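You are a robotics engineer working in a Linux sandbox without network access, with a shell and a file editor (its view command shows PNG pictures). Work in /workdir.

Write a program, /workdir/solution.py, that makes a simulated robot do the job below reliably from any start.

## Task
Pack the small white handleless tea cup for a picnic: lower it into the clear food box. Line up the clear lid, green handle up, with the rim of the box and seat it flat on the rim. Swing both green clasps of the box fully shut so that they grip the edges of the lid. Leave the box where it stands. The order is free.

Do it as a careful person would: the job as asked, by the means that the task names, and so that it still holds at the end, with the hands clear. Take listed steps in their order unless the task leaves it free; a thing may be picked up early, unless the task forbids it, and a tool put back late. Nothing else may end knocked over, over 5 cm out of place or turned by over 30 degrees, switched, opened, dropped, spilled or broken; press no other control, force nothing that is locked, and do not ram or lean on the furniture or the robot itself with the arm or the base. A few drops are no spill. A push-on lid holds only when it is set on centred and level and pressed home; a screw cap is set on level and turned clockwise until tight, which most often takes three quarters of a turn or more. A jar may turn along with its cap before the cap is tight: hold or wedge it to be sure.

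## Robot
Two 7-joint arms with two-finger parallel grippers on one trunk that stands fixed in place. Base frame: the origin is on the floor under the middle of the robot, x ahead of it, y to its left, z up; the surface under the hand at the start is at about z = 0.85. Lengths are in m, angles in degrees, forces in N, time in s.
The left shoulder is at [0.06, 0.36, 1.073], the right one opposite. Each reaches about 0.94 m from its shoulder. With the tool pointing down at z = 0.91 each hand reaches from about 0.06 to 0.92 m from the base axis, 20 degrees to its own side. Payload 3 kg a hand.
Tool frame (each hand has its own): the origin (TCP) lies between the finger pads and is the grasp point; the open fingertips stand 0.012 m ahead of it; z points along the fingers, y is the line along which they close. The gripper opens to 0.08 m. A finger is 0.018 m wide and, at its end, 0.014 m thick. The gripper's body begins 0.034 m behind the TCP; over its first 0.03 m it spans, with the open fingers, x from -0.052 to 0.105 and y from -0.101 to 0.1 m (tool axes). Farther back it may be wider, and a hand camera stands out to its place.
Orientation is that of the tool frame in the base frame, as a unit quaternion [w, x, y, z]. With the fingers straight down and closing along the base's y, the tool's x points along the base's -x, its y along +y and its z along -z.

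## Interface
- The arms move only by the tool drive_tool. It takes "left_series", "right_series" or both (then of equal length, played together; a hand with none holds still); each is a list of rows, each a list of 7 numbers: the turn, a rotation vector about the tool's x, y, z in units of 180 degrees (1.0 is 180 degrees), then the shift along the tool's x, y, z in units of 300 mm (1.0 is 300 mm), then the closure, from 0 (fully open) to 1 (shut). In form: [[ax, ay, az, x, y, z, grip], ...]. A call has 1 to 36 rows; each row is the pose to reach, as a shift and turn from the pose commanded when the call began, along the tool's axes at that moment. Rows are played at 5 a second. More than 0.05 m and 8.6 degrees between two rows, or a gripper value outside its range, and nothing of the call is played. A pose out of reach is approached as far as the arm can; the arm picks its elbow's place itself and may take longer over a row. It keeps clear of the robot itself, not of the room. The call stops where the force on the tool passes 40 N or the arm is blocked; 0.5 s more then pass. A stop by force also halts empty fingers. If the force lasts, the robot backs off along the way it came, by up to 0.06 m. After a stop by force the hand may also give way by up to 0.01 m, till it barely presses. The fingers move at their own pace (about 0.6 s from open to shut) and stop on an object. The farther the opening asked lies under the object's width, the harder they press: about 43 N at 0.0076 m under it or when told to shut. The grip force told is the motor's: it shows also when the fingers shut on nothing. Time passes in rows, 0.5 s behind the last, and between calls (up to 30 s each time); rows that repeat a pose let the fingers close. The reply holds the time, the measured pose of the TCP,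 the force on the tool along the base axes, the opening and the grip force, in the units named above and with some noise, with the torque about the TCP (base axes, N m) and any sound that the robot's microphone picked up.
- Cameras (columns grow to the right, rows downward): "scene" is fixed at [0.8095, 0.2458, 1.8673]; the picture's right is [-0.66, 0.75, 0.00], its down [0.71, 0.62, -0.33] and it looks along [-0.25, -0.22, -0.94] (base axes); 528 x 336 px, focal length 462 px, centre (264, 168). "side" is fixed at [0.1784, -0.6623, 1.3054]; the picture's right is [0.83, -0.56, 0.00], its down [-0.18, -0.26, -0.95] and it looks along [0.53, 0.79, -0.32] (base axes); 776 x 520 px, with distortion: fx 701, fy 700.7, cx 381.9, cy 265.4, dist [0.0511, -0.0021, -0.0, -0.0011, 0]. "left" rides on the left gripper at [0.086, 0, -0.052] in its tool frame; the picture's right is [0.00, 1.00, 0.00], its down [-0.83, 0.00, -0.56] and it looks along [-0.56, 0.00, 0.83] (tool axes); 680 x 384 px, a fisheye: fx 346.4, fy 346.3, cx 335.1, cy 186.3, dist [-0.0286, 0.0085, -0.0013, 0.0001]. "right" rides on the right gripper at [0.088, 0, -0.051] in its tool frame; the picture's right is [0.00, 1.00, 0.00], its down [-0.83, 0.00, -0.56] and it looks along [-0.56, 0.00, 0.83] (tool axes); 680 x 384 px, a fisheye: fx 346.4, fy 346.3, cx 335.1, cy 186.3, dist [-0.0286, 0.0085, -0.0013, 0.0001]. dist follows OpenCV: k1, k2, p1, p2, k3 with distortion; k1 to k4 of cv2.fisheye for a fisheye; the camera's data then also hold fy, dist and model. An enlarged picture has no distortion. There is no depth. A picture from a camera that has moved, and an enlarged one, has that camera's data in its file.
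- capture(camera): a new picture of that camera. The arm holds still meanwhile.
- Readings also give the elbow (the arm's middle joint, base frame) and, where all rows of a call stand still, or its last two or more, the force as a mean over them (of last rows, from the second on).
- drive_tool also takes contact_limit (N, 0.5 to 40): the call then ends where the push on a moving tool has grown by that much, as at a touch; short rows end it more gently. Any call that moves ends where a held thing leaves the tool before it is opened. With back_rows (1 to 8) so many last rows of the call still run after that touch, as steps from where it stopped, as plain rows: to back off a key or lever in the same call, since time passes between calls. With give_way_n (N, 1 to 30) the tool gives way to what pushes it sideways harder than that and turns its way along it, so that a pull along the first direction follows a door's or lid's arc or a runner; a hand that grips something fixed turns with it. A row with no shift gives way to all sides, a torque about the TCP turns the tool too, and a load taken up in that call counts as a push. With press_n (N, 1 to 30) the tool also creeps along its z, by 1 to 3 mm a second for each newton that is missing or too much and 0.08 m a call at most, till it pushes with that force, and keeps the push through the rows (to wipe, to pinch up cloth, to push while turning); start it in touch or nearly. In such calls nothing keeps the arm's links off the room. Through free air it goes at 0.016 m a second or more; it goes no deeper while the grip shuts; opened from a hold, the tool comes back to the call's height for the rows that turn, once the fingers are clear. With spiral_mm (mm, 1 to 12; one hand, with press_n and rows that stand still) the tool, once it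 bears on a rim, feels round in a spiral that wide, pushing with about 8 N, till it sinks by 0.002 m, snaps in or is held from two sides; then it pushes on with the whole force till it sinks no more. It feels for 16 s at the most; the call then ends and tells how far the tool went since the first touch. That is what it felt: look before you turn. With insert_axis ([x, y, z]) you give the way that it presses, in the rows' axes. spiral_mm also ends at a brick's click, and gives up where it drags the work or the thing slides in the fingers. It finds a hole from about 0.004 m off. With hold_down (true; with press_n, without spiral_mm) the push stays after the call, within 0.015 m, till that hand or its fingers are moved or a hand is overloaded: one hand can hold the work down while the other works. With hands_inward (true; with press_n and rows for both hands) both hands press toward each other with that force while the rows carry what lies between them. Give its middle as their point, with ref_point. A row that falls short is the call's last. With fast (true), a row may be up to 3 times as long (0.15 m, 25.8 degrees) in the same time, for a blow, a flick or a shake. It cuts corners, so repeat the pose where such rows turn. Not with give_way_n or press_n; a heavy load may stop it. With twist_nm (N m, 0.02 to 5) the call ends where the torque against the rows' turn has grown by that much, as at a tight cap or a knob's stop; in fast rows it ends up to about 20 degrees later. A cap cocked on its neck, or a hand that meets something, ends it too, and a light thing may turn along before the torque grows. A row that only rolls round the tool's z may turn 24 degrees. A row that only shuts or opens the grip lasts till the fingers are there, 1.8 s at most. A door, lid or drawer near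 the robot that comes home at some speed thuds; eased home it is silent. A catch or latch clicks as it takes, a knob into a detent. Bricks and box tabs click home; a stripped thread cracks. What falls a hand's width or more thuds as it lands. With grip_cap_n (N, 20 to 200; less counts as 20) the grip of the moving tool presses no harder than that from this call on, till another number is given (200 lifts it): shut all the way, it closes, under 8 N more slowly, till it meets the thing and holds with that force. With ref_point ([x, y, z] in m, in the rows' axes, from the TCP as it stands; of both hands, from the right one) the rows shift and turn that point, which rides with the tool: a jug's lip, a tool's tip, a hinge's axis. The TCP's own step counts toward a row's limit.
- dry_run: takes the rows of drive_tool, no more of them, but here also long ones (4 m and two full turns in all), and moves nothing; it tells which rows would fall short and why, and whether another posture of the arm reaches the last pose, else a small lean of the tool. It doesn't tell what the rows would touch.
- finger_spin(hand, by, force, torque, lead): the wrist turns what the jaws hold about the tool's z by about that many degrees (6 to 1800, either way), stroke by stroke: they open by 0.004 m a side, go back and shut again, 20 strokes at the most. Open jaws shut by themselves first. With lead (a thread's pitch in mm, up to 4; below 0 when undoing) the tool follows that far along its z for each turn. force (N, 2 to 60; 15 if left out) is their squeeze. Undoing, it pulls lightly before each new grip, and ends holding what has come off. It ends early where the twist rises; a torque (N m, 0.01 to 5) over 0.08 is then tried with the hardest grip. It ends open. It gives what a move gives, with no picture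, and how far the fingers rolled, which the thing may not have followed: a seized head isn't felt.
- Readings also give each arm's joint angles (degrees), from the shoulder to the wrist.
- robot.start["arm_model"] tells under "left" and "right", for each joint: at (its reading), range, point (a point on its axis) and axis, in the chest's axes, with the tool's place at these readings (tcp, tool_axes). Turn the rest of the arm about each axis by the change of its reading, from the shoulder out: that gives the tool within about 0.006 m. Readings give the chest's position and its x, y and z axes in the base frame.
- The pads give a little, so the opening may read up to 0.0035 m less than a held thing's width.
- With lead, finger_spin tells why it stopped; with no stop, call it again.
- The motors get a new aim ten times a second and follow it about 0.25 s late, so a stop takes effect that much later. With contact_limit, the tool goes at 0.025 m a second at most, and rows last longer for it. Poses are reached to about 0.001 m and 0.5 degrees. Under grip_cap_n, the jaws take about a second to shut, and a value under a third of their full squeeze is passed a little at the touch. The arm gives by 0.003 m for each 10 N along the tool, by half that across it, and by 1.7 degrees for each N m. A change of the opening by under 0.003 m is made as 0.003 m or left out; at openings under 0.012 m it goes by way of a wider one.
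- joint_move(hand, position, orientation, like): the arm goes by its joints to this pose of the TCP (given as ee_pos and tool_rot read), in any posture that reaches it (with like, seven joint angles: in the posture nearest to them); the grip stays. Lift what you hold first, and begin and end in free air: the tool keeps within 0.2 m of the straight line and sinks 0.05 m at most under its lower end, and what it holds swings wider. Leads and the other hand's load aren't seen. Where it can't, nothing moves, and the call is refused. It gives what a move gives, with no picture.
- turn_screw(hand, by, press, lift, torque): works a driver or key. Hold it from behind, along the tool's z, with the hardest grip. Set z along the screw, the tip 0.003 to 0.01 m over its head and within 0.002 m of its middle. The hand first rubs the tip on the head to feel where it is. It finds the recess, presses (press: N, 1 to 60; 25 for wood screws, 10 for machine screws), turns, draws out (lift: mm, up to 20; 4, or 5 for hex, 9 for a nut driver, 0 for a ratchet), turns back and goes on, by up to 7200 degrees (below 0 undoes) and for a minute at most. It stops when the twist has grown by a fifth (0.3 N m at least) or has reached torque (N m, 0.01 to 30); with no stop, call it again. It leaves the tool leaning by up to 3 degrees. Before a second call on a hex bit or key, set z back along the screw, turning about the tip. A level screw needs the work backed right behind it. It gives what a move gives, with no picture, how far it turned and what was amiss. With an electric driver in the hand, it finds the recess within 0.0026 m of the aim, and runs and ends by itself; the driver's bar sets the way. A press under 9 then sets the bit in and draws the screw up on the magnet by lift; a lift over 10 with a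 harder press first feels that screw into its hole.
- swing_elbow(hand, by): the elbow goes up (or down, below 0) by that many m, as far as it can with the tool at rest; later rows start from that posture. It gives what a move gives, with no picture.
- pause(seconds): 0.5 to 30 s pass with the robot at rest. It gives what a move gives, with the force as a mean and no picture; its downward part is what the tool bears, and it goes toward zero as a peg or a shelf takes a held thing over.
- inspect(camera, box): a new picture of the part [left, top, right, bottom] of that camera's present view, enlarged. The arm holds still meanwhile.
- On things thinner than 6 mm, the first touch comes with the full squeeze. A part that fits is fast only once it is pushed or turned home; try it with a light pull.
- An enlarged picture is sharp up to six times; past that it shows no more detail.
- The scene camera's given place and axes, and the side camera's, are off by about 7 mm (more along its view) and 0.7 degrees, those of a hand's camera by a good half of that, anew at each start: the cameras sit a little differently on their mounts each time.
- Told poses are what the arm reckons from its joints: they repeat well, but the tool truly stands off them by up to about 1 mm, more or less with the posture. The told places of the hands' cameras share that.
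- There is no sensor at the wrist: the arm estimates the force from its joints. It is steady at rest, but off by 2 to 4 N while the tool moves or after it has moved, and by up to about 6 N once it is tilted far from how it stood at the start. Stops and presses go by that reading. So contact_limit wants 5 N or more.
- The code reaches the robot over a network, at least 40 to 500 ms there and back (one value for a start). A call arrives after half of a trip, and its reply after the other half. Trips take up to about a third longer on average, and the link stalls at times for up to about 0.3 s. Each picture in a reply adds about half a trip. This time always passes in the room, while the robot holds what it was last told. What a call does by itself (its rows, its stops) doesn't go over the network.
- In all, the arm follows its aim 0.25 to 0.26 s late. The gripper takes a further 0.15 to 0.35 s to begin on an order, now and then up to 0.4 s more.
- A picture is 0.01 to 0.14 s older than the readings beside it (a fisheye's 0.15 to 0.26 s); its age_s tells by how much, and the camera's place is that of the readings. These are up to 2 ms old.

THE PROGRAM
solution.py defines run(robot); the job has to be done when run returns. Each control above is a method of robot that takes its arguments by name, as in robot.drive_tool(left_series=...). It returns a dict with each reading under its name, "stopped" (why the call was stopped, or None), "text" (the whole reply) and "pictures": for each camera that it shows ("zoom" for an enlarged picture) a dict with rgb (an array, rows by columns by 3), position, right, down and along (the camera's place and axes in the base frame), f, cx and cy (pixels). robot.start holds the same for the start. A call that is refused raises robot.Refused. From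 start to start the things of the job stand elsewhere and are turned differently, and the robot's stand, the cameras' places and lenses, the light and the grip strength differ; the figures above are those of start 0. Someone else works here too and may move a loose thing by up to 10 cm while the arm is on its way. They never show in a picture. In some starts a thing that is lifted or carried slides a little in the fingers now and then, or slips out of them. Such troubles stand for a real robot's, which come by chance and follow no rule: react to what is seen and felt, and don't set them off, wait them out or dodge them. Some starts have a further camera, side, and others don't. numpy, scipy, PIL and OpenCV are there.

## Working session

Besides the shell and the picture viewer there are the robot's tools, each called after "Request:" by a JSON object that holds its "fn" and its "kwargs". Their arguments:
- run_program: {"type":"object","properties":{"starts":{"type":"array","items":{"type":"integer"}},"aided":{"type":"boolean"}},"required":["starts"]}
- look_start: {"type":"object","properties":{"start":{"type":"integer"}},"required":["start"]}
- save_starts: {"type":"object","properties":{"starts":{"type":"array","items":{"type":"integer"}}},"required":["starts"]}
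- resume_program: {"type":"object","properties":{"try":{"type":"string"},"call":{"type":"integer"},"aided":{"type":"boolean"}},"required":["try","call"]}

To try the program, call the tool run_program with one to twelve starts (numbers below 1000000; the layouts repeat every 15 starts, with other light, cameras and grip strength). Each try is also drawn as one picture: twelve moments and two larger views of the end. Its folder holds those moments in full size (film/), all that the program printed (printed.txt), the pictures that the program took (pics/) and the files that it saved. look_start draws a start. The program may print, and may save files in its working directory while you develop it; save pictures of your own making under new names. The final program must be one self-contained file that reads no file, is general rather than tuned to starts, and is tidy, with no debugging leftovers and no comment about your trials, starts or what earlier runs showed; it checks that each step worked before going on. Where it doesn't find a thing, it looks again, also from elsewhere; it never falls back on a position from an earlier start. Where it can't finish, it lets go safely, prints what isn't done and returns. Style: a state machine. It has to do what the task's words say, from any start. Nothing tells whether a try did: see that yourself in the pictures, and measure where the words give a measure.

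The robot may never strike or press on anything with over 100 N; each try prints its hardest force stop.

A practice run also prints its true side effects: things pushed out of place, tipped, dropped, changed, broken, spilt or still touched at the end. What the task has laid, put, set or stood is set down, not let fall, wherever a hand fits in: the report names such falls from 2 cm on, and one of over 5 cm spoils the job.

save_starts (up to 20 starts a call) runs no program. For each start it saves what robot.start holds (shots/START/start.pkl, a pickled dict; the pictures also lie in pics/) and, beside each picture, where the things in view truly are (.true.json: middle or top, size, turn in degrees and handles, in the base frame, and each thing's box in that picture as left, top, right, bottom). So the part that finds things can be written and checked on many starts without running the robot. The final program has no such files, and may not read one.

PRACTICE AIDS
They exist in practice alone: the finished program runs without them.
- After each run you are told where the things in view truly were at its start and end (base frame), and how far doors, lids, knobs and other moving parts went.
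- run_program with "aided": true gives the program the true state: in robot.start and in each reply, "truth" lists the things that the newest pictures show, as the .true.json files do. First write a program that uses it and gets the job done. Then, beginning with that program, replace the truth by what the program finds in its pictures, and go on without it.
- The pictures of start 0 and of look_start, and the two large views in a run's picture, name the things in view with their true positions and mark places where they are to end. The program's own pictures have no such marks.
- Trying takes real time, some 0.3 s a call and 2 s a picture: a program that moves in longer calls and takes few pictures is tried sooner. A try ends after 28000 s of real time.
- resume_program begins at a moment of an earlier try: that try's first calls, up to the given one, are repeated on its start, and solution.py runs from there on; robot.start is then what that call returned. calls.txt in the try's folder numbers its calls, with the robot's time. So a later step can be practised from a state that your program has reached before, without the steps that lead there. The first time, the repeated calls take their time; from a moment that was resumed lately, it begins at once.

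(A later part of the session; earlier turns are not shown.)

```bash
cd /workdir; cat src/d_hand.py src/z_dbg.py build.py
```

```text
# ---------------------------------------------------------------- hands

DOWN = np.diag([-1.0, 1.0, -1.0])


class Setback(Exception):
    """A step did not work out; the message says what was seen or felt."""


def pointing(p, yaw, pitch=0.0, roll=0.0):
    """A tool pose with the fingers down and the camera looking towards yaw; pitch raises the camera."""
    return Pose(turn(Z * yaw) @ DOWN @ turn(Y * pitch) @ turn(X * roll), p)


def watching(target, distance, yaw, pitch=0.0):
    """The tool pose whose camera has the target in the middle of its picture."""
    pose = pointing(target, yaw, pitch)
    return pose.shifted(-pose.R @ (CAMERA_PLACE + distance * CAMERA_AXIS))


def underside(opening):
    """Points just outside the underside of the gripper, in the tool frame."""
    def patch(xs, ys, z):
        spans = (np.linspace(a, b, int(abs(b - a) / 0.009) + 2) for a, b in (xs, ys))
        return list(itertools.product(*spans, [z]))

    points = patch((-0.036, 0.036), (-0.106, 0.106), -0.031) + patch((-0.058, -0.04), (-0.06, 0.06), -0.036)
    points += patch((0.05, 0.111), (-0.025, 0.025), -0.03)
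    for side, (z, thickness) in itertools.product((1, -1), ((0.014, 0.02), (-0.012, 0.032))):
        points += patch((-0.013, 0.013), (side * (opening / 2 + 0.004), side * (opening / 2 + thickness)), z)
    return np.array(points)


class Hand:
    def __init__(self, robot, name):
        self.robot, self.name = robot, name
        self.side = 1 if name == "left" else -1
        self.shoulder = SHOULDER * [1, self.side, 1]
        self.rest = pointing([0.42, 0.45 * self.side, 1.2], 0)
        self.mount = Pose.level(np.zeros(3))
        self.calibrated = False
        self.read(robot.start)
        self.pose, self.opening = self.measured, self.width

    def read(self, reply):
        w, x, y, z = reply[self.name + "_tool_rot"]
        self.measured = Pose(Rotation.from_quat([x, y, z, w]).as_matrix(), reply[self.name + "_ee_pos"])
        self.width = reply[self.name + "_gripper_width"]
        self.clicked = "click" in str(reply.get("heard"))
        if reply.get("heard"): DBG("   heard", reply["heard"]) #D
        self.reply = reply #D

    def settle(self):
        """Waits till the arm is still; the next move then starts from where it truly is."""
        self.read(self.robot.pause(seconds=0.5))
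        self.pose = self.measured

    def look(self):
        self.settle()
        return View(CAPTURE(self), self.mount) #D
        return View(self.robot.capture(camera=self.name)["pictures"][self.name], self.mount)

    def wrist_turn(self, pose):
        """How far the wrist is turned from the middle of its range, and that middle as a yaw."""
        middle = bearing(pose.p - self.shoulder) - 45 * self.side
        _, _, z, w = Rotation.from_matrix(pose.R @ DOWN).as_quat()
        return wrap(np.degrees(2 * np.arctan2(z, w)) - middle), middle

    def spare_reach(self, pose):
        wrist = pose(-Z * WRIST_LENGTH) - self.shoulder
        along = wrist @ pose.R[:, 2]
        return ARM_LENGTH - np.hypot(along, np.sqrt(wrist @ wrist - along ** 2) - WRIST_OFFSET)

    def strain(self, poses):
        """A cost that grows towards the end of the arm's reach and of the wrist's range."""
        reach = min(self.spare_reach(pose) for pose in poses)
        twist = max(abs(self.wrist_turn(pose)[0]) for pose in poses)
        if reach < 0.003 or twist > 155:
            return np.inf
        return 3 * max(0.0, 1 - reach / 0.04) ** 2 + 2 * (twist / 155) ** 6

    def drawn_in(self, pose):
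        """The pose, moved level towards the shoulder as far as needed to be in reach."""
        inward = unit((self.shoulder - pose.p) * [1, 1, 0])
        for _ in range(100):
            if self.spare_reach(pose) > 0.008:
                break
            pose = pose.shifted(0.003 * inward)
        return pose

    def between(self, start, end, step, angle=8.0):
        """Poses from start to end, with the wrist turning through the middle of its range."""
        ends = []
        for pose in (start, end):
            yaw = sum(self.wrist_turn(pose))
            lean = Rotation.from_matrix(turn(-Z * yaw) @ pose.R @ DOWN).as_rotvec(degrees=True)
            ends.append(np.r_[pose.p, lean[:2], yaw])
        change = ends[1] - ends[0]
        count = int(max(np.linalg.norm(change[:3]) / step, np.linalg.norm(change[3:]) / angle)) + 1
        return [Pose(turn(Z * v[5]) @ turn([v[3], v[4], 0]) @ DOWN, v[:3])
                for v in np.linspace(*ends, count + 1)[1:]]

    def rows(self, poses):
        steps = [self.pose.inverse() @ pose for pose in poses]
        closure = float(np.clip(1 - self.opening / FULL_OPENING, 0, 1))
        return {self.name + "_series": [[*(Rotation.from_matrix(s.R).as_rotvec() / np.pi).tolist(),
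                                         *(s.p / 0.3).tolist(), closure] for s in steps]}

    def can_reach(self, poses):
        path = []
        for start, end in zip([self.pose, *poses], poses):
            path += self.between(start, end, 0.3, 70.0)
        text = self.robot.dry_run(**self.rows(path))["text"]
        if "fall short" in text: DBG("   dry", text) #D
        return "fall short" not in text

    def follow(self, poses, **options):
        """Plays the poses; returns why the arm stopped early, or None."""
        for first in range(0, len(poses), 21):
            part = poses[first:first + 21]
            reply = self.robot.drive_tool(**self.rows(part), **options)
            self.read(reply)
            self.pose = self.measured if reply["stopped"] else part[-1]
            if reply["stopped"]:
                DBG("   stop", reply["stopped"][:110], self.measured.p * 1e3, reply[self.name + "_ft_force"]) #D
                return reply["stopped"]
        if np.linalg.norm(self.pose.p - self.measured.p) > 0.004: DBG("   SHORT", (self.measured.p - self.pose.p) * 1e3, reply["text"][-300:]) #D
        return None

    def move(self, pose, step=0.03, **options):
        stopped = self.follow(self.between(self.pose, pose, step), **options)
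        if stopped:
            raise Setback(stopped)

    def touch(self, pose, step, force):
        """Moves towards the pose; tells whether something was met on the way."""
        return self.follow(self.between(self.pose, pose, step), contact_limit=force) is not None

    def raised(self, pose):
        return self.drawn_in(pose.shifted(Z * max(0.0, TRAVEL - pose.p[2])))

    def rise(self):
        if self.pose.p[2] < TRAVEL - 0.01:
            self.move(self.raised(self.pose), 0.02)

    def travel(self, pose):
        """Goes to the pose over the top of all that stands on the counter."""
        self.rise()
        self.move(self.raised(pose))
        if pose.p[2] < TRAVEL:
            self.move(pose, 0.02)

    def grip(self, opening, **options):
        self.opening = opening
        self.follow([self.pose], **options)


import pickle
np.set_printoptions(suppress=True, linewidth=200, precision=1)
_LOG, _LINES, _ST = [], [], {}
def DBG(*a):
    s = " ".join(str(x) for x in a); _LINES.append(s)
    if not s.startswith(" "): _ST["state"] = a[0]
    if _ST.get("echo"): print(s)
    else: open("debug.txt", "a").write(s + "\n")
def NAMES(shape): return {id(BOX): "box", id(LID): "lid", id(COVERED_BOX): "covered"}[id(shape)]
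def CAPTURE(hand):
    r = hand.robot.capture(camera=hand.name); c = r["pictures"][hand.name]
    _LOG.append(dict(h=hand.name, tag=_ST.get("state"), c=c, R=hand.pose.R, p=hand.pose.p, w=hand.width, truth=r.get("truth"), mount=(hand.mount.R, hand.mount.p), box=_ST["job"].box and (_ST["job"].box.R, _ST["job"].box.p)))
    s = ""
    for t in r.get("truth") or []:
        if t["name"] in ("small tea cup", "clear food box", "clear box lid"): s += f" {t['name'][-3:]} {t['centre']} {t['yaw']} {t['tilt']};"
        if t["name"] == "green box clasp": s += f" clasp {t['now']};"
    DBG(f"  look#{len(_LOG) - 1}", hand.name, "t", hand.reply["clock"], s)
    return c
def DBG_INIT(job): _ST["job"] = job
def DBG_END():
    for l in _LOG: l["c"] = dict(l["c"], rgb=cv2.imencode(".png", l["c"]["rgb"])[1])
    pickle.dump(_LOG, open("log.pkl", "wb"))
import sys,glob
src=''.join(open(f).read() for f in sorted(glob.glob('/workdir/src/[a-y]_*.py')))
if sys.argv[1:]==['final']:
    src=''.join(l for l in src.splitlines(True) if not l.rstrip().endswith('#D'))
else:
    src+=open('/workdir/src/z_dbg.py').read()
    for f in sys.argv[1:]: src+=open(f).read()
compile(src,'solution.py','exec')
open('/workdir/solution.py','w').write(src)
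print(len(src.splitlines()),'lines')
```

```bash
cd /workdir; cat src/e_job.py
```

```text
# ---------------------------------------------------------------- the job

LOOKOUTS = [(0.46, 0.24, 0), (0.6, 0.2, -50), (0.5, 0.42, 10), (0.62, 0.28, 0), (0.66, 0.3, -110)]  # left hand
CALIBRATION_VIEWS = [(60, 0), (20, 12), (-20, -25), (-60, 0)]   # yaw and pitch
SEATING_SHIFTS = [(0, 0), (0, 0), (1, 0), (-1, 0), (0, 1), (0, -1), (1, 1), (-1, -1), (1, -1), (-1, 1)]  # mm
CUP_WIDTHS, HANDLE_WIDTHS = (0.054, 0.066), (0.003, 0.01)
HANDLE_OPENING, STROKE_OPENING = 0.04, 0.05


def stroke(hinge, tilt, camera_inboard, finger, roll, angles):
    """Tool poses that carry the side of one finger along the arc of a clasp's heel.

    The finger bears a little harder as it rises, so that it lifts the clasp by friction.
    """
    facing = 1 if camera_inboard else -1
    tool = pointing(np.zeros(3), 90 - 90 * facing, tilt * facing, roll)
    contact = tool([0.009 * facing, finger * (STROKE_OPENING / 2 + 0.005), 0.005])
    poses = []
    for angle in angles:
        heel, risen, lowest = (turn(Y * a) @ HEEL for a in (angle, max(angle, 60.0), CLASP_OPEN))
        poses.append(hinge @ tool.shifted(heel - contact - X * 0.1 * (risen[2] - lowest[2])))
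    return poses


class Job:
    """The states of the job; each checks its own outcome and returns the state that follows."""

    def __init__(self, robot):
        self.left, self.right = self.hands = Hand(robot, "left"), Hand(robot, "right")
        self.views = []
        self.box = self.cup = self.lid = None
        self.hand = self.left
        self.picked_at = self.hold = self.seat = None
        self.covered = False
        self.open_ends = []

    # ---- looking and planning

    def use(self, hand):
        """Makes this the working hand, with the other one out of its way."""
        self.hand = hand
        for other in self.hands:
            if other is not hand and np.linalg.norm(other.pose.p - other.rest.p) > 0.02:
                other.travel(other.rest)
        return hand

    def look(self):
        view = self.hand.look()
        if self.hand.calibrated:
            self.views.append(view)
        return view

    def search(self, hands, finder, name):
        """Looks from one place after another until the finder sees its thing."""
        for (x, y, yaw), hand in itertools.product(LOOKOUTS, hands):
            self.use(hand).travel(pointing([x, y * hand.side, 1.2], yaw * hand.side))
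            found = finder(self.look())
            if found is not None:
                return found
        raise Setback(f"the {name} is not to be seen")

    def update_box(self, view):
        """Measures the box anew; False if the picture does not show it."""
        shape = COVERED_BOX if self.covered else BOX
        box = fit(view, shape, self.box, STANDING) or spot(view, shape, self.box.p[2], STANDING)
        if box:
            self.box = box @ Pose.level(np.zeros(3), 180 * round((self.box.yaw - box.yaw) / 180))
        return box is not None

    def watch_box(self):
        """Looks at the box from above, across its length, and from other sides if need be."""
        hand = self.hand
        poses = [hand.drawn_in(watching(self.box(Z * BOX_HEIGHT), distance, self.box.yaw + yaw, 10))
                 for distance, yaw in ((0.21, 90), (0.21, -90), (0.3, 45), (0.3, -135))]
        poses = [pose for pose in poses if np.isfinite(hand.strain([pose]))]
        for pose in sorted(poses, key=lambda pose: (pose.p[2] > TRAVEL + 0.1, abs(hand.wrist_turn(pose)[0]))):
            hand.travel(pose)
            view = self.look()
            if self.update_box(view):
                return view
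        shape = COVERED_BOX if self.covered else BOX
        self.box = self.search(self.hands, lambda view: spot(view, shape, self.box.p[2], STANDING), "box")
        raise Setback("the box was not where it had been")

    def crowding(self, pose, opening):
        """A cost for how deep the gripper dips into the box or into room not seen to be empty."""
        points = pose(underside(opening))
        empty = np.any([view.sample(view.bare, points[None])[0] > 0.5 for view in self.views], axis=0)
        x, y, _ = np.abs(self.box.inverse()(points)).T
        top = np.where(empty, 0.0, TALLEST)
        top[(x < 0.118) & (y < 0.04)] = 0.0 if self.covered else HINGE[2] + 0.008
        top[(x < HALF_LENGTH) & (y < HALF_WIDTH)] = BOX_HEIGHT + 0.004 * self.covered
        if self.covered:
            top[(x < 0.04) & (y < 0.006)] = SEAT + HANDLE_HEIGHT + 0.004
        depth = np.clip(self.box.p[2] + top - points[:, 2], 0, None)
        return 100 * depth.max() + 20 * depth.sum()

    def choose(self, options, name):
        """Takes the cheapest of (cost, hand, poses, plan) whose poses the hand can reach."""
        rated = [(cost + hand.strain(poses), hand, poses, plan) for cost, hand, poses, plan in options]
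        for cost, hand, poses, plan in sorted(rated, key=lambda option: option[0])[:15]:
            if np.isfinite(cost) and self.use(hand).can_reach([hand.raised(poses[0]), *poses]):
                DBG("   chose", hand.name, "cost %.2f" % cost, "strain %.2f" % hand.strain(poses), "spare %.3f" % min(hand.spare_reach(p) for p in poses), "twist", [round(hand.wrist_turn(p)[0]) for p in poses], "yaw %.0f lean %.0f" % (sum(hand.wrist_turn(poses[0])), 180 - poses[0].tilt), [x for x in plan if not isinstance(x, Pose)] if isinstance(plan, tuple) else "") #D
                return hand, plan
        raise Setback(f"no hand reaches the {name}")

    def check_hold(self, widths, name):
        if not widths[0] < self.hand.width < widths[1]:
            raise Setback(f"the {name} is not between the fingers")

    def let_go(self):
        """Sets down what is held where it was taken from, and lifts the hand clear."""
        hand = self.hand
        hand.settle()
        if self.picked_at and hand.width > hand.opening + 0.002:
            if np.linalg.norm(hand.pose.p - self.picked_at.p) > 0.01:
                hand.travel(self.picked_at.shifted(Z * 0.04))
            hand.touch(self.picked_at.shifted(-Z * 0.005), 0.003, 6)
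        if self.picked_at:
            hand.grip(min(FULL_OPENING, hand.width + HANDLE_OPENING))
            self.picked_at = None
        hand.rise()

    # ---- states

    def find_box(self):
        self.box = self.search(self.hands[::-1], lambda view: spot(view, BOX, COUNTER, UNCALIBRATED), "box")
        return "calibrate"

    def calibrate(self):
        for hand in (self.right, self.left):
            if hand.calibrated:
                continue
            target, views, poses = self.box(Z * BOX_HEIGHT), [], []
            for yaw, pitch in CALIBRATION_VIEWS:
                yaw = bearing(target - hand.shoulder) + yaw * hand.side
                self.use(hand).travel(hand.drawn_in(watching(target, 0.23, yaw, pitch)))
                view = self.look()
                pose = fit(view, BOX, self.box, UNCALIBRATED) or spot(view, BOX, COUNTER, UNCALIBRATED)
                if pose:
                    views.append(view)
                    poses.append(pose)
            if len(views) < 3:
                raise Setback("the box shows in too few pictures")
            mount, box, quality = calibrate(views, poses)
            DBG("   calib", hand.name, mount.p * 1e3, np.degrees(Rotation.from_matrix(mount.R).as_rotvec()), box.p * 1e3, box.yaw, "q %.2f" % quality) #D
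            if quality < 0.45 or abs(box.p[2] - COUNTER) > 0.01:
                raise Setback("the pictures of the box do not agree")
            hand.mount, hand.calibrated, self.box = mount, True, box
            self.views += views
        return "find cup"

    def find_cup(self):
        self.cup = self.search(self.hands, lambda view: spot_cup(view, self.box.p[2]), "cup")
        inside = np.all(np.abs(self.box.inverse()(self.cup))[:2] < [HALF_LENGTH, HALF_WIDTH])
        return "check cup" if inside else "pick cup"

    def pick_cup(self):
        options = []
        for pitch, depth, yaw in itertools.product((0, 8, 16, -8), (0.013, 0.007), range(0, 360, 15)):
            hold = pointing(Z * (CUP_HEIGHT - depth), 0, pitch)
            grasp = Pose.level(self.cup, yaw) @ hold
            cost = self.crowding(grasp, FULL_OPENING) + abs(pitch) / 8 + (depth < 0.01)
            for hand, side in itertools.product(self.hands, (90, -90)):
                seat = Pose.level(Z * BOX_FLOOR, side)
                poses = [grasp.shifted(Z * 0.06), grasp, (self.box @ seat @ hold).shifted(Z * 0.1)]
                options.append((cost + 0.5 * (hand is not self.hand), hand, poses, (grasp, hold, seat)))
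        hand, (grasp, self.hold, self.seat) = self.choose(options, "cup")

        hand.opening = FULL_OPENING
        hand.travel(grasp.shifted(Z * 0.065))
        cup = spot_cup(self.look(), self.cup[2], self.cup, 0.015)
        if cup is None:
            raise Setback("the cup is not where it was")
        grasp = grasp.shifted(cup - self.cup)
        hand.move(grasp.shifted(Z * 0.04))
        hand.move(grasp, 0.005, contact_limit=8)
        self.picked_at = grasp
        hand.grip(0.0, grip_cap_n=30)
        DBG("   width", hand.width) #D
        self.check_hold(CUP_WIDTHS, "cup")
        hand.rise()
        self.check_hold(CUP_WIDTHS, "cup")
        return "place cup"

    def place_cup(self):
        hand = self.hand
        hand.travel(hand.raised(self.box @ self.seat @ self.hold))
        if not self.update_box(self.look()):
            self.watch_box()
        place = self.box @ self.seat @ self.hold
        hand.move(place.shifted(Z * 0.1))
        self.check_hold(CUP_WIDTHS, "cup")
        hand.touch(place.shifted(Z * 0.012), 0.005, 8)
        landed = hand.touch(place.shifted(-Z * 0.008), 0.0015, 5)
        self.check_hold(CUP_WIDTHS, "cup")
        DBG("   landed", landed, (hand.pose.p - place.p) * 1e3) #D
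        if not landed or hand.pose.p[2] > place.p[2] + 0.025:
            raise Setback("the cup did not come to rest on the floor of the box")
        hand.grip(FULL_OPENING)
        self.picked_at = None
        hand.move(place.shifted(Z * 0.05), 0.01)
        return "check cup"

    def check_cup(self):
        view = self.watch_box()
        if spot_cup(view, self.box.p[2] + BOX_FLOOR, self.box.p, HALF_LENGTH - CUP_RADIUS) is None:
            raise Setback("the cup does not stand in the box")
        return "find lid"

    def find_lid(self):
        def finder(view):
            for foot in (0.0, BOX_HEIGHT):
                lid = spot(view, LID, self.box.p[2] + foot, LOOSE)
                if shows_handle(view, lid):
                    return lid
            return None

        self.covered = False
        self.lid = self.search(self.hands[::-1], finder, "lid")
        return "pick lid"

    def pick_lid(self):
        options = []
        for pitch, roll, end in itertools.product((0, 7, 14, -7, -14), (0, 7, -7, 14, -14), (0, 180)):
            # Off centre towards the camera, so that the lid's near edge stays in the picture.
            hold = Pose.level(np.zeros(3), end) @ pointing([-0.011, 0, HANDLE_HEIGHT - 0.004], 0, pitch, roll)
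            grasp = self.lid @ hold
            cost = self.crowding(grasp, HANDLE_OPENING) + (abs(pitch) + 1.5 * abs(roll)) / 10 + 0.3 * (pitch < 0)
            for hand, side in itertools.product(self.hands, (0, 180)):
                seat = Pose.level(Z * SEAT, side)
                poses = [grasp.shifted(Z * 0.07), grasp, (self.box @ seat @ hold).shifted(Z * 0.04)]
                options.append((cost + 0.3 * (hand is not self.hand), hand, poses, (hold, seat)))
        hand, (self.hold, self.seat) = self.choose(options, "lid")

        hand.opening = HANDLE_OPENING
        hand.travel((self.lid @ self.hold).shifted(Z * 0.07))
        self.lid = self.sight_lid(self.look(), self.lid)
        grasp = self.lid @ self.hold
        hand.move(grasp.shifted(Z * 0.035))
        hand.move(grasp, 0.005, contact_limit=8)
        self.lid = self.sight_lid(self.look(), self.lid)
        self.picked_at = hand.pose
        hand.grip(0.0, grip_cap_n=200)
        DBG("   width", hand.width) #D
        self.check_hold(HANDLE_WIDTHS, "handle")
        self.hold = self.lid.inverse() @ hand.pose
        self.measure_hold()
        hand.rise()
        self.check_hold(HANDLE_WIDTHS, "handle")
        return "seat lid"

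    @staticmethod
    def sight_lid(view, expected):
        lid = fit(view, LID, expected, LOOSE)
        if not shows_handle(view, lid):
            raise Setback("the lid is not where it was")
        return lid

    def measure_hold(self):
        """Measures how the lid sits in the fingers; returns the picture."""
        view = self.look()
        self.check_hold(HANDLE_WIDTHS, "handle")
        lid = fit(view, LID, self.hand.pose @ self.hold.inverse(), LOOSE)
        if lid is None:
            raise Setback("the lid does not show in the fingers")
        self.hold = lid.inverse() @ self.hand.pose
        return view

    def seat_lid(self):
        hand = self.hand
        hand.travel((self.box @ self.seat @ self.hold).shifted(Z * 0.04))
        for shift in SEATING_SHIFTS:
            self.line_up()
            seat = self.box @ self.seat.shifted(np.array([*shift, 0]) / 1000)
            hand.move((seat @ self.hold).shifted(Z * 0.014), 0.01)
            self.measure_hold()
            place = seat @ self.hold
            for height in (0.011, 0.009, 0.008, 0.0075, 0.007):
                hand.move(place.shifted(Z * height))
                hand.settle()
                error = place.shifted(Z * height).inverse() @ hand.pose
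                DBG("   align", error.p * 1e3, np.degrees(Rotation.from_matrix(error.R).as_rotvec())) #D
                if height < 0.01 and np.hypot(*error.p[:2]) < 0.0004 and abs(error.yaw) < 0.3:
                    break
            landed = hand.touch(place.shifted(-Z * 0.006), 0.001, 6)
            hand.settle()
            self.check_hold(HANDLE_WIDTHS, "handle")
            lid = hand.pose @ self.hold.inverse()
            DBG("   landed", landed, (self.box @ self.seat).inverse()(lid.p) * 1e3, "yaw %.2f" % wrap(lid.yaw - self.box.yaw, 180), hand.reply[hand.name + "_ft_force"]) #D
            if landed and lid.p[2] < seat.p[2] + 0.0013:
                hand.grip(HANDLE_OPENING)
                self.picked_at, self.covered = None, True
                hand.rise()
                return "check box"
            hand.move(place.shifted(Z * 0.04), 0.01)
        raise Setback("the lid does not sink onto the rim")

    def line_up(self):
        """Brings the held lid over the box, measuring both in the same picture."""
        hand = self.hand
        for _ in range(4):
            if not self.update_box(self.measure_hold()):
                self.watch_box()
            over = (self.box @ self.seat @ self.hold).shifted(Z * 0.04)
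            if np.linalg.norm(over.p - hand.pose.p) < 0.005:
                return
            hand.move(over)
        raise Setback("the lid cannot be brought over the box")

    def check_box(self):
        view = self.watch_box()
        if not shows_handle(view, self.box.shifted(Z * SEAT)):
            print("check box: the lid does not lie on the rim")
            return "find lid"
        angles = {end: clasp_angle(view, hinge_frame(self.box, end)) for end in (0, 180)}
        self.open_ends = [end for end, angle in angles.items() if angle is None or angle > CLASP_SHUT]
        return "shut clasp" if self.open_ends else "done"

    def shut_clasp(self):
        options = []
        for end, *style in itertools.product(self.open_ends, (8, 15, 22, 30), (True, False), (1, -1), (0, 12, -12)):
            poses = stroke(hinge_frame(self.box, end), *style, (CLASP_OPEN, 60.0, 0.0))
            poses[0] = poses[0].shifted(hinge_frame(self.box, end).R @ X * 0.005)
            cost = max(self.crowding(pose, STROKE_OPENING) for pose in poses[:2])
            cost += abs(style[0] - 22) / 20 + abs(style[3]) / 12
            options += [(cost + 0.2 * (hand is not self.hand), hand, poses, (end, style)) for hand in self.hands]
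        watcher = self.hand
        hand, (end, style) = self.choose(options, "clasp")
        if hand is not watcher:
            self.watch_box()

        hinge = hinge_frame(self.box, end)
        outward = hinge.R @ X * 0.005
        sweep = stroke(hinge, *style, [CLASP_OPEN, CLASP_OPEN, 96, 93, *range(90, 5, -5)])
        hand.opening = STROKE_OPENING
        hand.travel(sweep[0].shifted(outward + Z * 0.06))
        hand.move(sweep[0].shifted(outward), 0.005, contact_limit=7)
        hand.settle()
        DBG("   at clasp", (hand.pose.p - sweep[0].p - outward) * 1e3) #D
        stopped = hand.follow(sweep, contact_limit=15)
        for pose in stroke(hinge, *style, range(5, -21, -4)):
            if stopped or hand.clicked:
                break
            stopped = hand.follow([pose], contact_limit=15)
            DBG("   step") #D
        hand.move(hand.pose.shifted(outward))
        hand.rise()
        return "check box"


# For each state: what it does, where to go on after a setback, and what is still to do at that point.
STATES = {
    "find box": (Job.find_box, "find box", "cup, lid and clasps"),
    "calibrate": (Job.calibrate, "find box", "cup, lid and clasps"),
    "find cup": (Job.find_cup, "find cup", "cup, lid and clasps"),
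    "pick cup": (Job.pick_cup, "find cup", "cup, lid and clasps"),
    "place cup": (Job.place_cup, "find cup", "cup, lid and clasps"),
    "check cup": (Job.check_cup, "find cup", "cup, lid and clasps"),
    "find lid": (Job.find_lid, "find lid", "lid and clasps"),
    "pick lid": (Job.pick_lid, "find lid", "lid and clasps"),
    "seat lid": (Job.seat_lid, "find lid", "lid and clasps"),
    "check box": (Job.check_box, "check box", "clasps"),
    "shut clasp": (Job.shut_clasp, "check box", "clasps"),
}
MOST_VISITS = 9


def run(robot):
    job = Job(robot)
    DBG_INIT(job) #D
    visits = dict.fromkeys(STATES, 0)
    state = "find box"
    while state != "done":
        action, fallback, remaining = STATES[state]
        visits[state] += 1
        if visits[state] > MOST_VISITS:
            print(f"Giving up at '{state}'. Not done: {remaining}.")
            break
        DBG(state, job.hand.reply["clock"]) #D
        try:
            state = action(job)
        except (Setback, robot.Refused) as trouble:
            print(f"{state}: {trouble}")
            attempt(robot, job.let_go)
            state = fallback
    else:
        print("The cup is packed, the lid is seated and both clasps are shut.")
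    attempt(robot, job.let_go)
    attempt(robot, lambda: job.use(None))
    DBG_END() #D


def attempt(robot, action):
    try:
        action()
    except (Setback, robot.Refused) as trouble:
        print(f"While clearing the hands: {trouble}")
```

```bash
cd /workdir; ls runs | tail -8; ls runs/014_start1 runs/014_start1/pics | head -60; cut -c1-260 runs/014_start1/debug.txt | sed -n 1,200p
```

```text
012_start2
012_start5
012_start6
013_start1
013_start10
013_start13
014_start1
014_start4
runs/014_start1:
calls.txt
debug.txt
film
film.png
log.pkl
pics
printed.txt
solution.py

runs/014_start1/pics:
000_left.json
000_left.png
000_right.json
000_right.png
000_scene.json
000_scene.png
000_side.json
000_side.png
004_right.json
004_right.png
008_right.json
008_right.png
011_right.json
011_right.png
015_right.json
015_right.png
018_right.json
018_right.png
024_left.json
024_left.png
027_left.json
027_left.png
031_left.json
031_left.png
034_left.json
034_left.png
038_left.json
038_left.png
044_left.json
044_left.png
053_left.json
053_left.png
064_left.json
064_left.png
069_right.json
069_right.png
075_right.json
075_right.png
080_right.json
080_right.png
086_right.json
086_right.png
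092_right.json
092_right.png
097_right.json
097_right.png
103_right.json
103_right.png
109_right.json
find box 0.0
  look#0 right t 4.7  cup [0.574, 0.367, 0.885] -90.0 0; box [0.561, 0.079, 0.891] 179.0 0; lid [0.572, -0.207, 0.869] -11.0 0; clasp 100.0; clasp 100.0;
   spot box 1.09
   fit box q 0.82 green 0.59 [566.3  81.1 848.2] yaw 89.06 tilt 0.53 moved [ 1.3  1.1 -1.8]
calibrate 4.7
  look#1 right t 10.4  cup [0.574, 0.367, 0.885] -90.0 0; box [0.561, 0.079, 0.891] 179.0 0; lid [0.572, -0.207, 0.869] -11.0 0; clasp 100.0; clasp 100.0;
   fit box q 0.86 green 1.00 [565.4  78.5 849.4] yaw 88.83 tilt 0.51 moved [-0.9 -2.6  1.1]
  look#2 right t 13.8  cup [0.574, 0.367, 0.885] -90.0 0; box [0.561, 0.079, 0.891] 179.0 0; lid [0.572, -0.207, 0.869] -11.0 0; clasp 100.0; clasp 100.0;
   fit box q 0.87 green 1.00 [564.3  82.1 848.4] yaw 89.07 tilt 0.43 moved [-2.   1.   0.1]
  look#3 right t 17.5  cup [0.574, 0.367, 0.885] -90.0 0; box [0.561, 0.079, 0.891] 179.0 0; lid [0.572, -0.207, 0.869] -11.0 0; clasp 100.0; clasp 100.0;
   fit box q 0.81 green 0.50 [562.3  84.4 850.8] yaw 88.80 tilt 0.62 moved [-4.   3.3  2.6]
  look#4 right t 21.1  cup [0.574, 0.367, 0.885] -90.0 0; box [0.561, 0.079, 0.891] 179.0 0; lid [0.572, -0.207, 0.869] -11.0 0; clasp 100.0; clasp 100.0;
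   fit box q 0.85 green 1.00 [558.2  83.8 849.8] yaw 88.90 tilt 0.63 moved [-8.1  2.7  1.5]
   calib right [-1.5 -1.7 -2.8] [ 0.5  0.  -0. ] [560.5  78.9 849.6] 88.97843455816972 q 0.79
  look#5 left t 31.0  cup [0.574, 0.367, 0.885] -90.0 0; box [0.561, 0.079, 0.891] 179.0 0; lid [0.572, -0.207, 0.869] -11.0 0; clasp 100.0; clasp 100.0;
   fit box q 0.86 green 1.00 [559.7  80.7 843.4] yaw 88.53 tilt 0.66 moved [-0.8  1.8 -6.2]
  look#6 left t 34.4  cup [0.574, 0.367, 0.885] -90.0 0; box [0.561, 0.079, 0.891] 179.0 0; lid [0.572, -0.207, 0.869] -11.0 0; clasp 100.0; clasp 100.0;
   fit box q 0.83 green 1.00 [559.8  80.5 843.7] yaw 88.47 tilt 1.31 moved [-0.8  1.6 -6. ]
  look#7 left t 38.2  cup [0.574, 0.367, 0.885] -90.0 0; box [0.561, 0.079, 0.891] 179.0 0; lid [0.572, -0.207, 0.869] -11.0 0; clasp 100.0; clasp 100.0;
   fit box q 0.65 green 0.49 [564.  77. 845.] yaw 88.23 tilt 0.86 moved [ 3.5 -1.9 -4.7]
  look#8 left t 41.6  cup [0.574, 0.367, 0.885] -90.0 0; box [0.561, 0.079, 0.891] 179.0 0; lid [0.572, -0.207, 0.869] -11.0 0; clasp 100.0; clasp 100.0;
   fit box q 0.75 green 1.00 [562.4  77.1 844.4] yaw 88.37 tilt 0.86 moved [ 1.8 -1.8 -5.2]
   calib left [-2.2 -1.4 -5.5] [-0.8 -0.2  0.6] [560.5  77.8 849.3] 87.844176893626 q 0.65
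find cup 41.6
  look#9 left t 46.5  cup [0.574, 0.367, 0.885] -90.0 0; box [0.561, 0.079, 0.891] 179.0 0; lid [0.572, -0.207, 0.869] -11.0 0; clasp 100.0; clasp 100.0;
   cup 1.32 [575.  365.  849.3]
pick cup 46.5
   chose left cost 6.35 strain 0.07 spare 0.150 twist [89, 89, 72] yaw 45 lean 16 []
  look#10 left t 53.4  cup [0.574, 0.367, 0.885] -90.0 0; box [0.561, 0.079, 0.891] 179.0 0; lid [0.572, -0.207, 0.869] -11.0 0; clasp 100.0; clasp 100.0;
   cup 1.21 [575.  365.  849.3]
   width 0.0595
place cup 60.9
  look#11 left t 64.8  cup [0.562, 0.078, 0.992] -137.0 0; box [0.561, 0.079, 0.891] 179.0 0; lid [0.572, -0.207, 0.869] -11.0 0; clasp 100.0; clasp 100.0;
   fit box q 0.43 green 1.00 [560.4  78.  849.2] yaw 87.86 tilt 0.05 moved [-0.1  0.2 -0.1]
   stop stopped in row 10 (left hand): the force on the tool changed by as much as was asked; the commanded pose now l [561.1  78.3 916.2] [1.9, 0.5, 2.1]
   landed True [ 0.8  0.3 -0. ]
check cup 76.4
  look#12 left t 79.9  cup [0.563, 0.079, 0.889] -137.0 0; box [0.561, 0.079, 0.891] 179.0 0; lid [0.572, -0.207, 0.869] -11.0 0; clasp 100.0; clasp 100.0;
   fit box q 0.82 green 1.00 [560.4  77.6 849.2] yaw 87.89 tilt 0.21 moved [-0.  -0.4  0. ]
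   cup 0.99 [565.   75.  853.2]
find lid 79.9
  look#13 right t 87.2  cup [0.563, 0.079, 0.889] -137.0 0; box [0.561, 0.079, 0.891] 179.0 0; lid [0.572, -0.207, 0.869] -11.0 0; clasp 100.0; clasp 100.0;
   spot lid 1.06
   fit lid q 0.66 green 1.00 [ 571.9 -207.3  848.8] yaw 79.32 tilt 0.48 moved [-0.6  0.2 -0.4]
pick lid 87.2
   chose right cost 109.97 strain 0.00 spare 0.124 twist [20, 20, 4] yaw 81 lean 20 []
  look#14 right t 94.2  cup [0.563, 0.079, 0.889] -137.0 0; box [0.561, 0.079, 0.891] 179.0 0; lid [0.572, -0.207, 0.869] -11.0 0; clasp 100.0; clasp 100.0;
   fit lid q 0.85 green 1.00 [ 571.5 -206.5  849.1] yaw 79.07 tilt 0.54 moved [-0.3  0.8  0.3]
  look#15 right t 99.1  cup [0.563, 0.079, 0.889] -137.0 0; box [0.561, 0.079, 0.891] 179.0 0; lid [0.572, -0.207, 0.869] -11.0 0; clasp 100.0; clasp 100.0;
   fit lid q 0.47 green 0.56 [ 571.3 -207.   849.2] yaw 79.05 tilt 0.53 moved [-0.2 -0.5  0.1]
find lid 102.9
  look#16 right t 107.0  cup [0.563, 0.079, 0.889] -137.0 0; box [0.561, 0.079, 0.891] 179.0 0; lid [0.572, -0.207, 0.869] -11.0 0; clasp 100.0; clasp 100.0;
   spot lid 1.06
   fit lid q 0.67 green 1.00 [ 571.9 -207.5  848.9] yaw 79.31 tilt 0.44 moved [-0.6  0.  -0.3]
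pick lid 107.0
   chose right cost 104.26 strain 0.00 spare 0.124 twist [20, 20, 4] yaw 81 lean 20 []
  look#17 right t 113.9  cup [0.563, 0.079, 0.889] -137.0 0; box [0.561, 0.079, 0.891] 179.0 0; lid [0.572, -0.207, 0.869] -11.0 0; clasp 100.0; clasp 100.0;
   fit lid q 0.85 green 1.00 [ 571.7 -206.5  849.1] yaw 79.08 tilt 0.54 moved [-0.2  1.   0.3]
  look#18 right t 118.9  cup [0.563, 0.079, 0.889] -137.0 0; box [0.561, 0.079, 0.891] 179.0 0; lid [0.572, -0.207, 0.869] -11.0 0; clasp 100.0; clasp 100.0;
   fit lid q 0.48 green 0.60 [ 571.5 -206.8  849.2] yaw 79.04 tilt 0.52 moved [-0.2 -0.4  0.1]
find lid 122.7
  look#19 right t 126.8  cup [0.563, 0.079, 0.889] -137.0 0; box [0.561, 0.079, 0.891] 179.0 0; lid [0.572, -0.207, 0.869] -11.0 0; clasp 100.0; clasp 100.0;
   spot lid 1.07
   fit lid q 0.67 green 1.00 [ 572.1 -207.4  848.9] yaw 79.28 tilt 0.44 moved [-0.4  0.1 -0.3]
pick lid 126.8
   chose right cost 103.16 strain 0.00 spare 0.124 twist [20, 20, 4] yaw 81 lean 20 []
  look#20 right t 133.4  cup [0.563, 0.079, 0.889] -137.0 0; box [0.561, 0.079, 0.891] 179.0 0; lid [0.572, -0.207, 0.869] -11.0 0; clasp 100.0; clasp 100.0;
   fit lid q 0.85 green 1.00 [ 571.9 -206.5  848.9] yaw 79.06 tilt 0.53 moved [-0.2  1.  -0.1]
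  look#21 right t 138.3  cup [0.563, 0.079, 0.889] -137.0 0; box [0.561, 0.079, 0.891] 179.0 0; lid [0.572, -0.207, 0.869] -11.0 0; clasp 100.0; clasp 100.0;
   fit lid q 0.48 green 0.58 [ 571.4 -206.8  849.2] yaw 79.05 tilt 0.54 moved [-0.5 -0.3  0.4]
find lid 142.0
  look#22 right t 146.0  cup [0.563, 0.079, 0.889] -137.0 0; box [0.561, 0.079, 0.891] 179.0 0; lid [0.572, -0.207, 0.869] -11.0 0; clasp 100.0; clasp 100.0;
   spot lid 1.05
   fit lid q 0.67 green 1.00 [ 571.9 -207.3  848.8] yaw 79.27 tilt 0.51 moved [-0.6  0.2 -0.5]
pick lid 146.0
   chose right cost 104.52 strain 0.00 spare 0.124 twist [20, 20, 4] yaw 81 lean 20 []
  look#23 right t 152.7  cup [0.563, 0.079, 0.889] -137.0 0; box [0.561, 0.079, 0.891] 179.0 0; lid [0.572, -0.207, 0.869] -11.0 0; clasp 100.0; clasp 100.0;
   fit lid q 0.85 green 1.00 [ 571.6 -206.4  849. ] yaw 79.07 tilt 0.55 moved [-0.3  0.8  0.2]
  look#24 right t 157.6  cup [0.563, 0.079, 0.889] -137.0 0; box [0.561, 0.079, 0.891] 179.0 0; lid [0.572, -0.207, 0.869] -11.0 0; clasp 100.0; clasp 100.0;
   fit lid q 0.48 green 0.66 [ 571.3 -207.   849.4] yaw 79.05 tilt 0.52 moved [-0.3 -0.5  0.4]
find lid 161.4
  look#25 right t 165.6  cup [0.563, 0.079, 0.889] -137.0 0; box [0.561, 0.079, 0.891] 179.0 0; lid [0.572, -0.207, 0.869] -11.0 0; clasp 100.0; clasp 100.0;
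   spot lid 1.07
   fit lid q 0.66 green 1.00 [ 571.9 -207.4  848.9] yaw 79.36 tilt 0.51 moved [ 1.9  0.1 -0.3]
pick lid 165.6
   chose right cost 103.04 strain 0.00 spare 0.124 twist [21, 21, 4] yaw 81 lean 20 []
  look#26 right t 172.2  cup [0.563, 0.079, 0.889] -137.0 0; box [0.561, 0.079, 0.891] 179.0 0; lid [0.572, -0.207, 0.869] -11.0 0; clasp 100.0; clasp 100.0;
   fit lid q 0.84 green 1.00 [ 571.7 -206.5  849. ] yaw 79.06 tilt 0.54 moved [-0.1  1.   0.1]
  look#27 right t 177.2  cup [0.563, 0.079, 0.889] -137.0 0; box [0.561, 0.079, 0.891] 179.0 0; lid [0.572, -0.207, 0.869] -11.0 0; clasp 100.0; clasp 100.0;
   fit lid q 0.48 green 0.61 [ 571.4 -206.6  849.4] yaw 79.03 tilt 0.52 moved [-0.4 -0.2  0.4]
find lid 180.8
  look#28 right t 185.0  cup [0.563, 0.079, 0.889] -137.0 0; box [0.561, 0.079, 0.891] 179.0 0; lid [0.572, -0.207, 0.869] -11.0 0; clasp 100.0; clasp 100.0;
   spot lid 1.07
   fit lid q 0.66 green 1.00 [ 572.2 -207.4  848.9] yaw 79.32 tilt 0.42 moved [-0.3  0.1 -0.3]
pick lid 185.0
   chose right cost 102.11 strain 0.00 spare 0.124 twist [20, 20, 4] yaw 81 lean 20 []
  look#29 right t 191.7  cup [0.563, 0.079, 0.889] -137.0 0; box [0.561, 0.079, 0.891] 179.0 0; lid [0.572, -0.207, 0.869] -11.0 0; clasp 100.0; clasp 100.0;
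   fit lid q 0.85 green 1.00 [ 571.8 -206.5  849.2] yaw 79.06 tilt 0.53 moved [-0.4  0.9  0.3]
  look#30 right t 196.7  cup [0.563, 0.079, 0.889] -137.0 0; box [0.561, 0.079, 0.891] 179.0 0; lid [0.572, -0.207, 0.869] -11.0 0; clasp 100.0; clasp 100.0;
   fit lid q 0.48 green 0.58 [ 571.4 -206.8  849.2] yaw 79.04 tilt 0.52 moved [-0.4 -0.3  0. ]
find lid 200.3
  look#31 right t 204.3  cup [0.563, 0.079, 0.889] -137.0 0; box [0.561, 0.079, 0.891] 179.0 0; lid [0.572, -0.207, 0.869] -11.0 0; clasp 100.0; clasp 100.0;
   spot lid 1.06
   fit lid q 0.67 green 1.00 [ 572.  -207.2  848.9] yaw 79.32 tilt 0.40 moved [-0.5  0.3 -0.3]
pick lid 204.3
   chose right cost 103.53 strain 0.00 spare 0.124 twist [20, 20, 4] yaw 81 lean 20 []
  look#32 right t 211.3  cup [0.563, 0.079, 0.889] -137.0 0; box [0.561, 0.079, 0.891] 179.0 0; lid [0.572, -0.207, 0.869] -11.0 0; clasp 100.0; clasp 100.0;
   fit lid q 0.85 green 1.00 [ 571.8 -206.4  848.7] yaw 79.08 tilt 0.55 moved [-0.2  0.8 -0.2]
  look#33 right t 216.3  cup [0.563, 0.079, 0.889] -137.0 0; box [0.561, 0.079, 0.891] 179.0 0; lid [0.572, -0.207, 0.869] -11.0 0; clasp 100.0; clasp 100.0;
   fit lid q 0.48 green 0.59 [ 571.3 -206.7  849.3] yaw 79.05 tilt 0.54 moved [-0.6 -0.3  0.6]
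find lid 220.2
  look#34 right t 224.3  cup [0.563, 0.079, 0.889] -137.0 0; box [0.561, 0.079, 0.891] 179.0 0; lid [0.572, -0.207, 0.869] -11.0 0; clasp 100.0; clasp 100.0;
   spot lid 1.07
   fit lid q 0.67 green 1.00 [ 572.2 -207.4  849.1] yaw 79.28 tilt 0.48 moved [-0.3  0.1 -0.1]
pick lid 224.3
   chose right cost 101.77 strain 0.00 spare 0.124 twist [20, 20, 4] yaw 81 lean 20 []
  look#35 right t 231.3  cup [0.563, 0.079, 0.889] -137.0 0; box [0.561, 0.079, 0.891] 179.0 0; lid [0.572, -0.207, 0.869] -11.0 0; clasp 100.0; clasp 100.0;
   fit lid q 0.84 green 1.00 [ 571.8 -206.5  848.9] yaw 79.08 tilt 0.51 moved [-0.4  0.9 -0.2]
  look#36 right t 236.5  cup [0.563, 0.079, 0.889] -137.0 0; box [0.561, 0.079, 0.891] 179.0 0; lid [0.572, -0.207, 0.869] -11.0 0; clasp 100.0; clasp 100.0;
   fit lid q 0.47 green 0.58 [ 571.2 -207.   849.2] yaw 79.05 tilt 0.51 moved [-0.6 -0.5  0.3]
find lid 240.5
  look#37 right t 244.8  cup [0.563, 0.079, 0.889] -137.0 0; box [0.561, 0.079, 0.891] 179.0 0; lid [0.572, -0.207, 0.869] -11.0 0; clasp 100.0; clasp 100.0;
   spot lid 1.07
   fit lid q 0.67 green 1.00 [ 572.1 -207.6  848.9] yaw 79.28 tilt 0.45 moved [-0.4 -0.1 -0.3]
pick lid 244.8
   chose right cost 102.05 strain 0.00 spare 0.124 twist [20, 20, 4] yaw 81 lean 20 []
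  look#38 right t 251.8  cup [0.563, 0.079, 0.889] -137.0 0; box [0.561, 0.079, 0.891] 179.0 0; lid [0.572, -0.207, 0.869] -11.0 0; clasp 100.0; clasp 100.0;
   fit lid q 0.84 green 1.00 [ 571.8 -206.7  848.9] yaw 79.06 tilt 0.52 moved [-0.3  0.9 -0. ]
  look#39 right t 256.9  cup [0.563, 0.079, 0.889] -137.0 0; box [0.561, 0.079, 0.891] 179.0 0; lid [0.572, -0.207, 0.869] -11.0 0; clasp 100.0; clasp 100.0;
   fit lid q 0.47 green 0.59 [ 571.4 -206.6  849.2] yaw 79.06 tilt 0.53 moved [-0.4  0.1  0.3]
```

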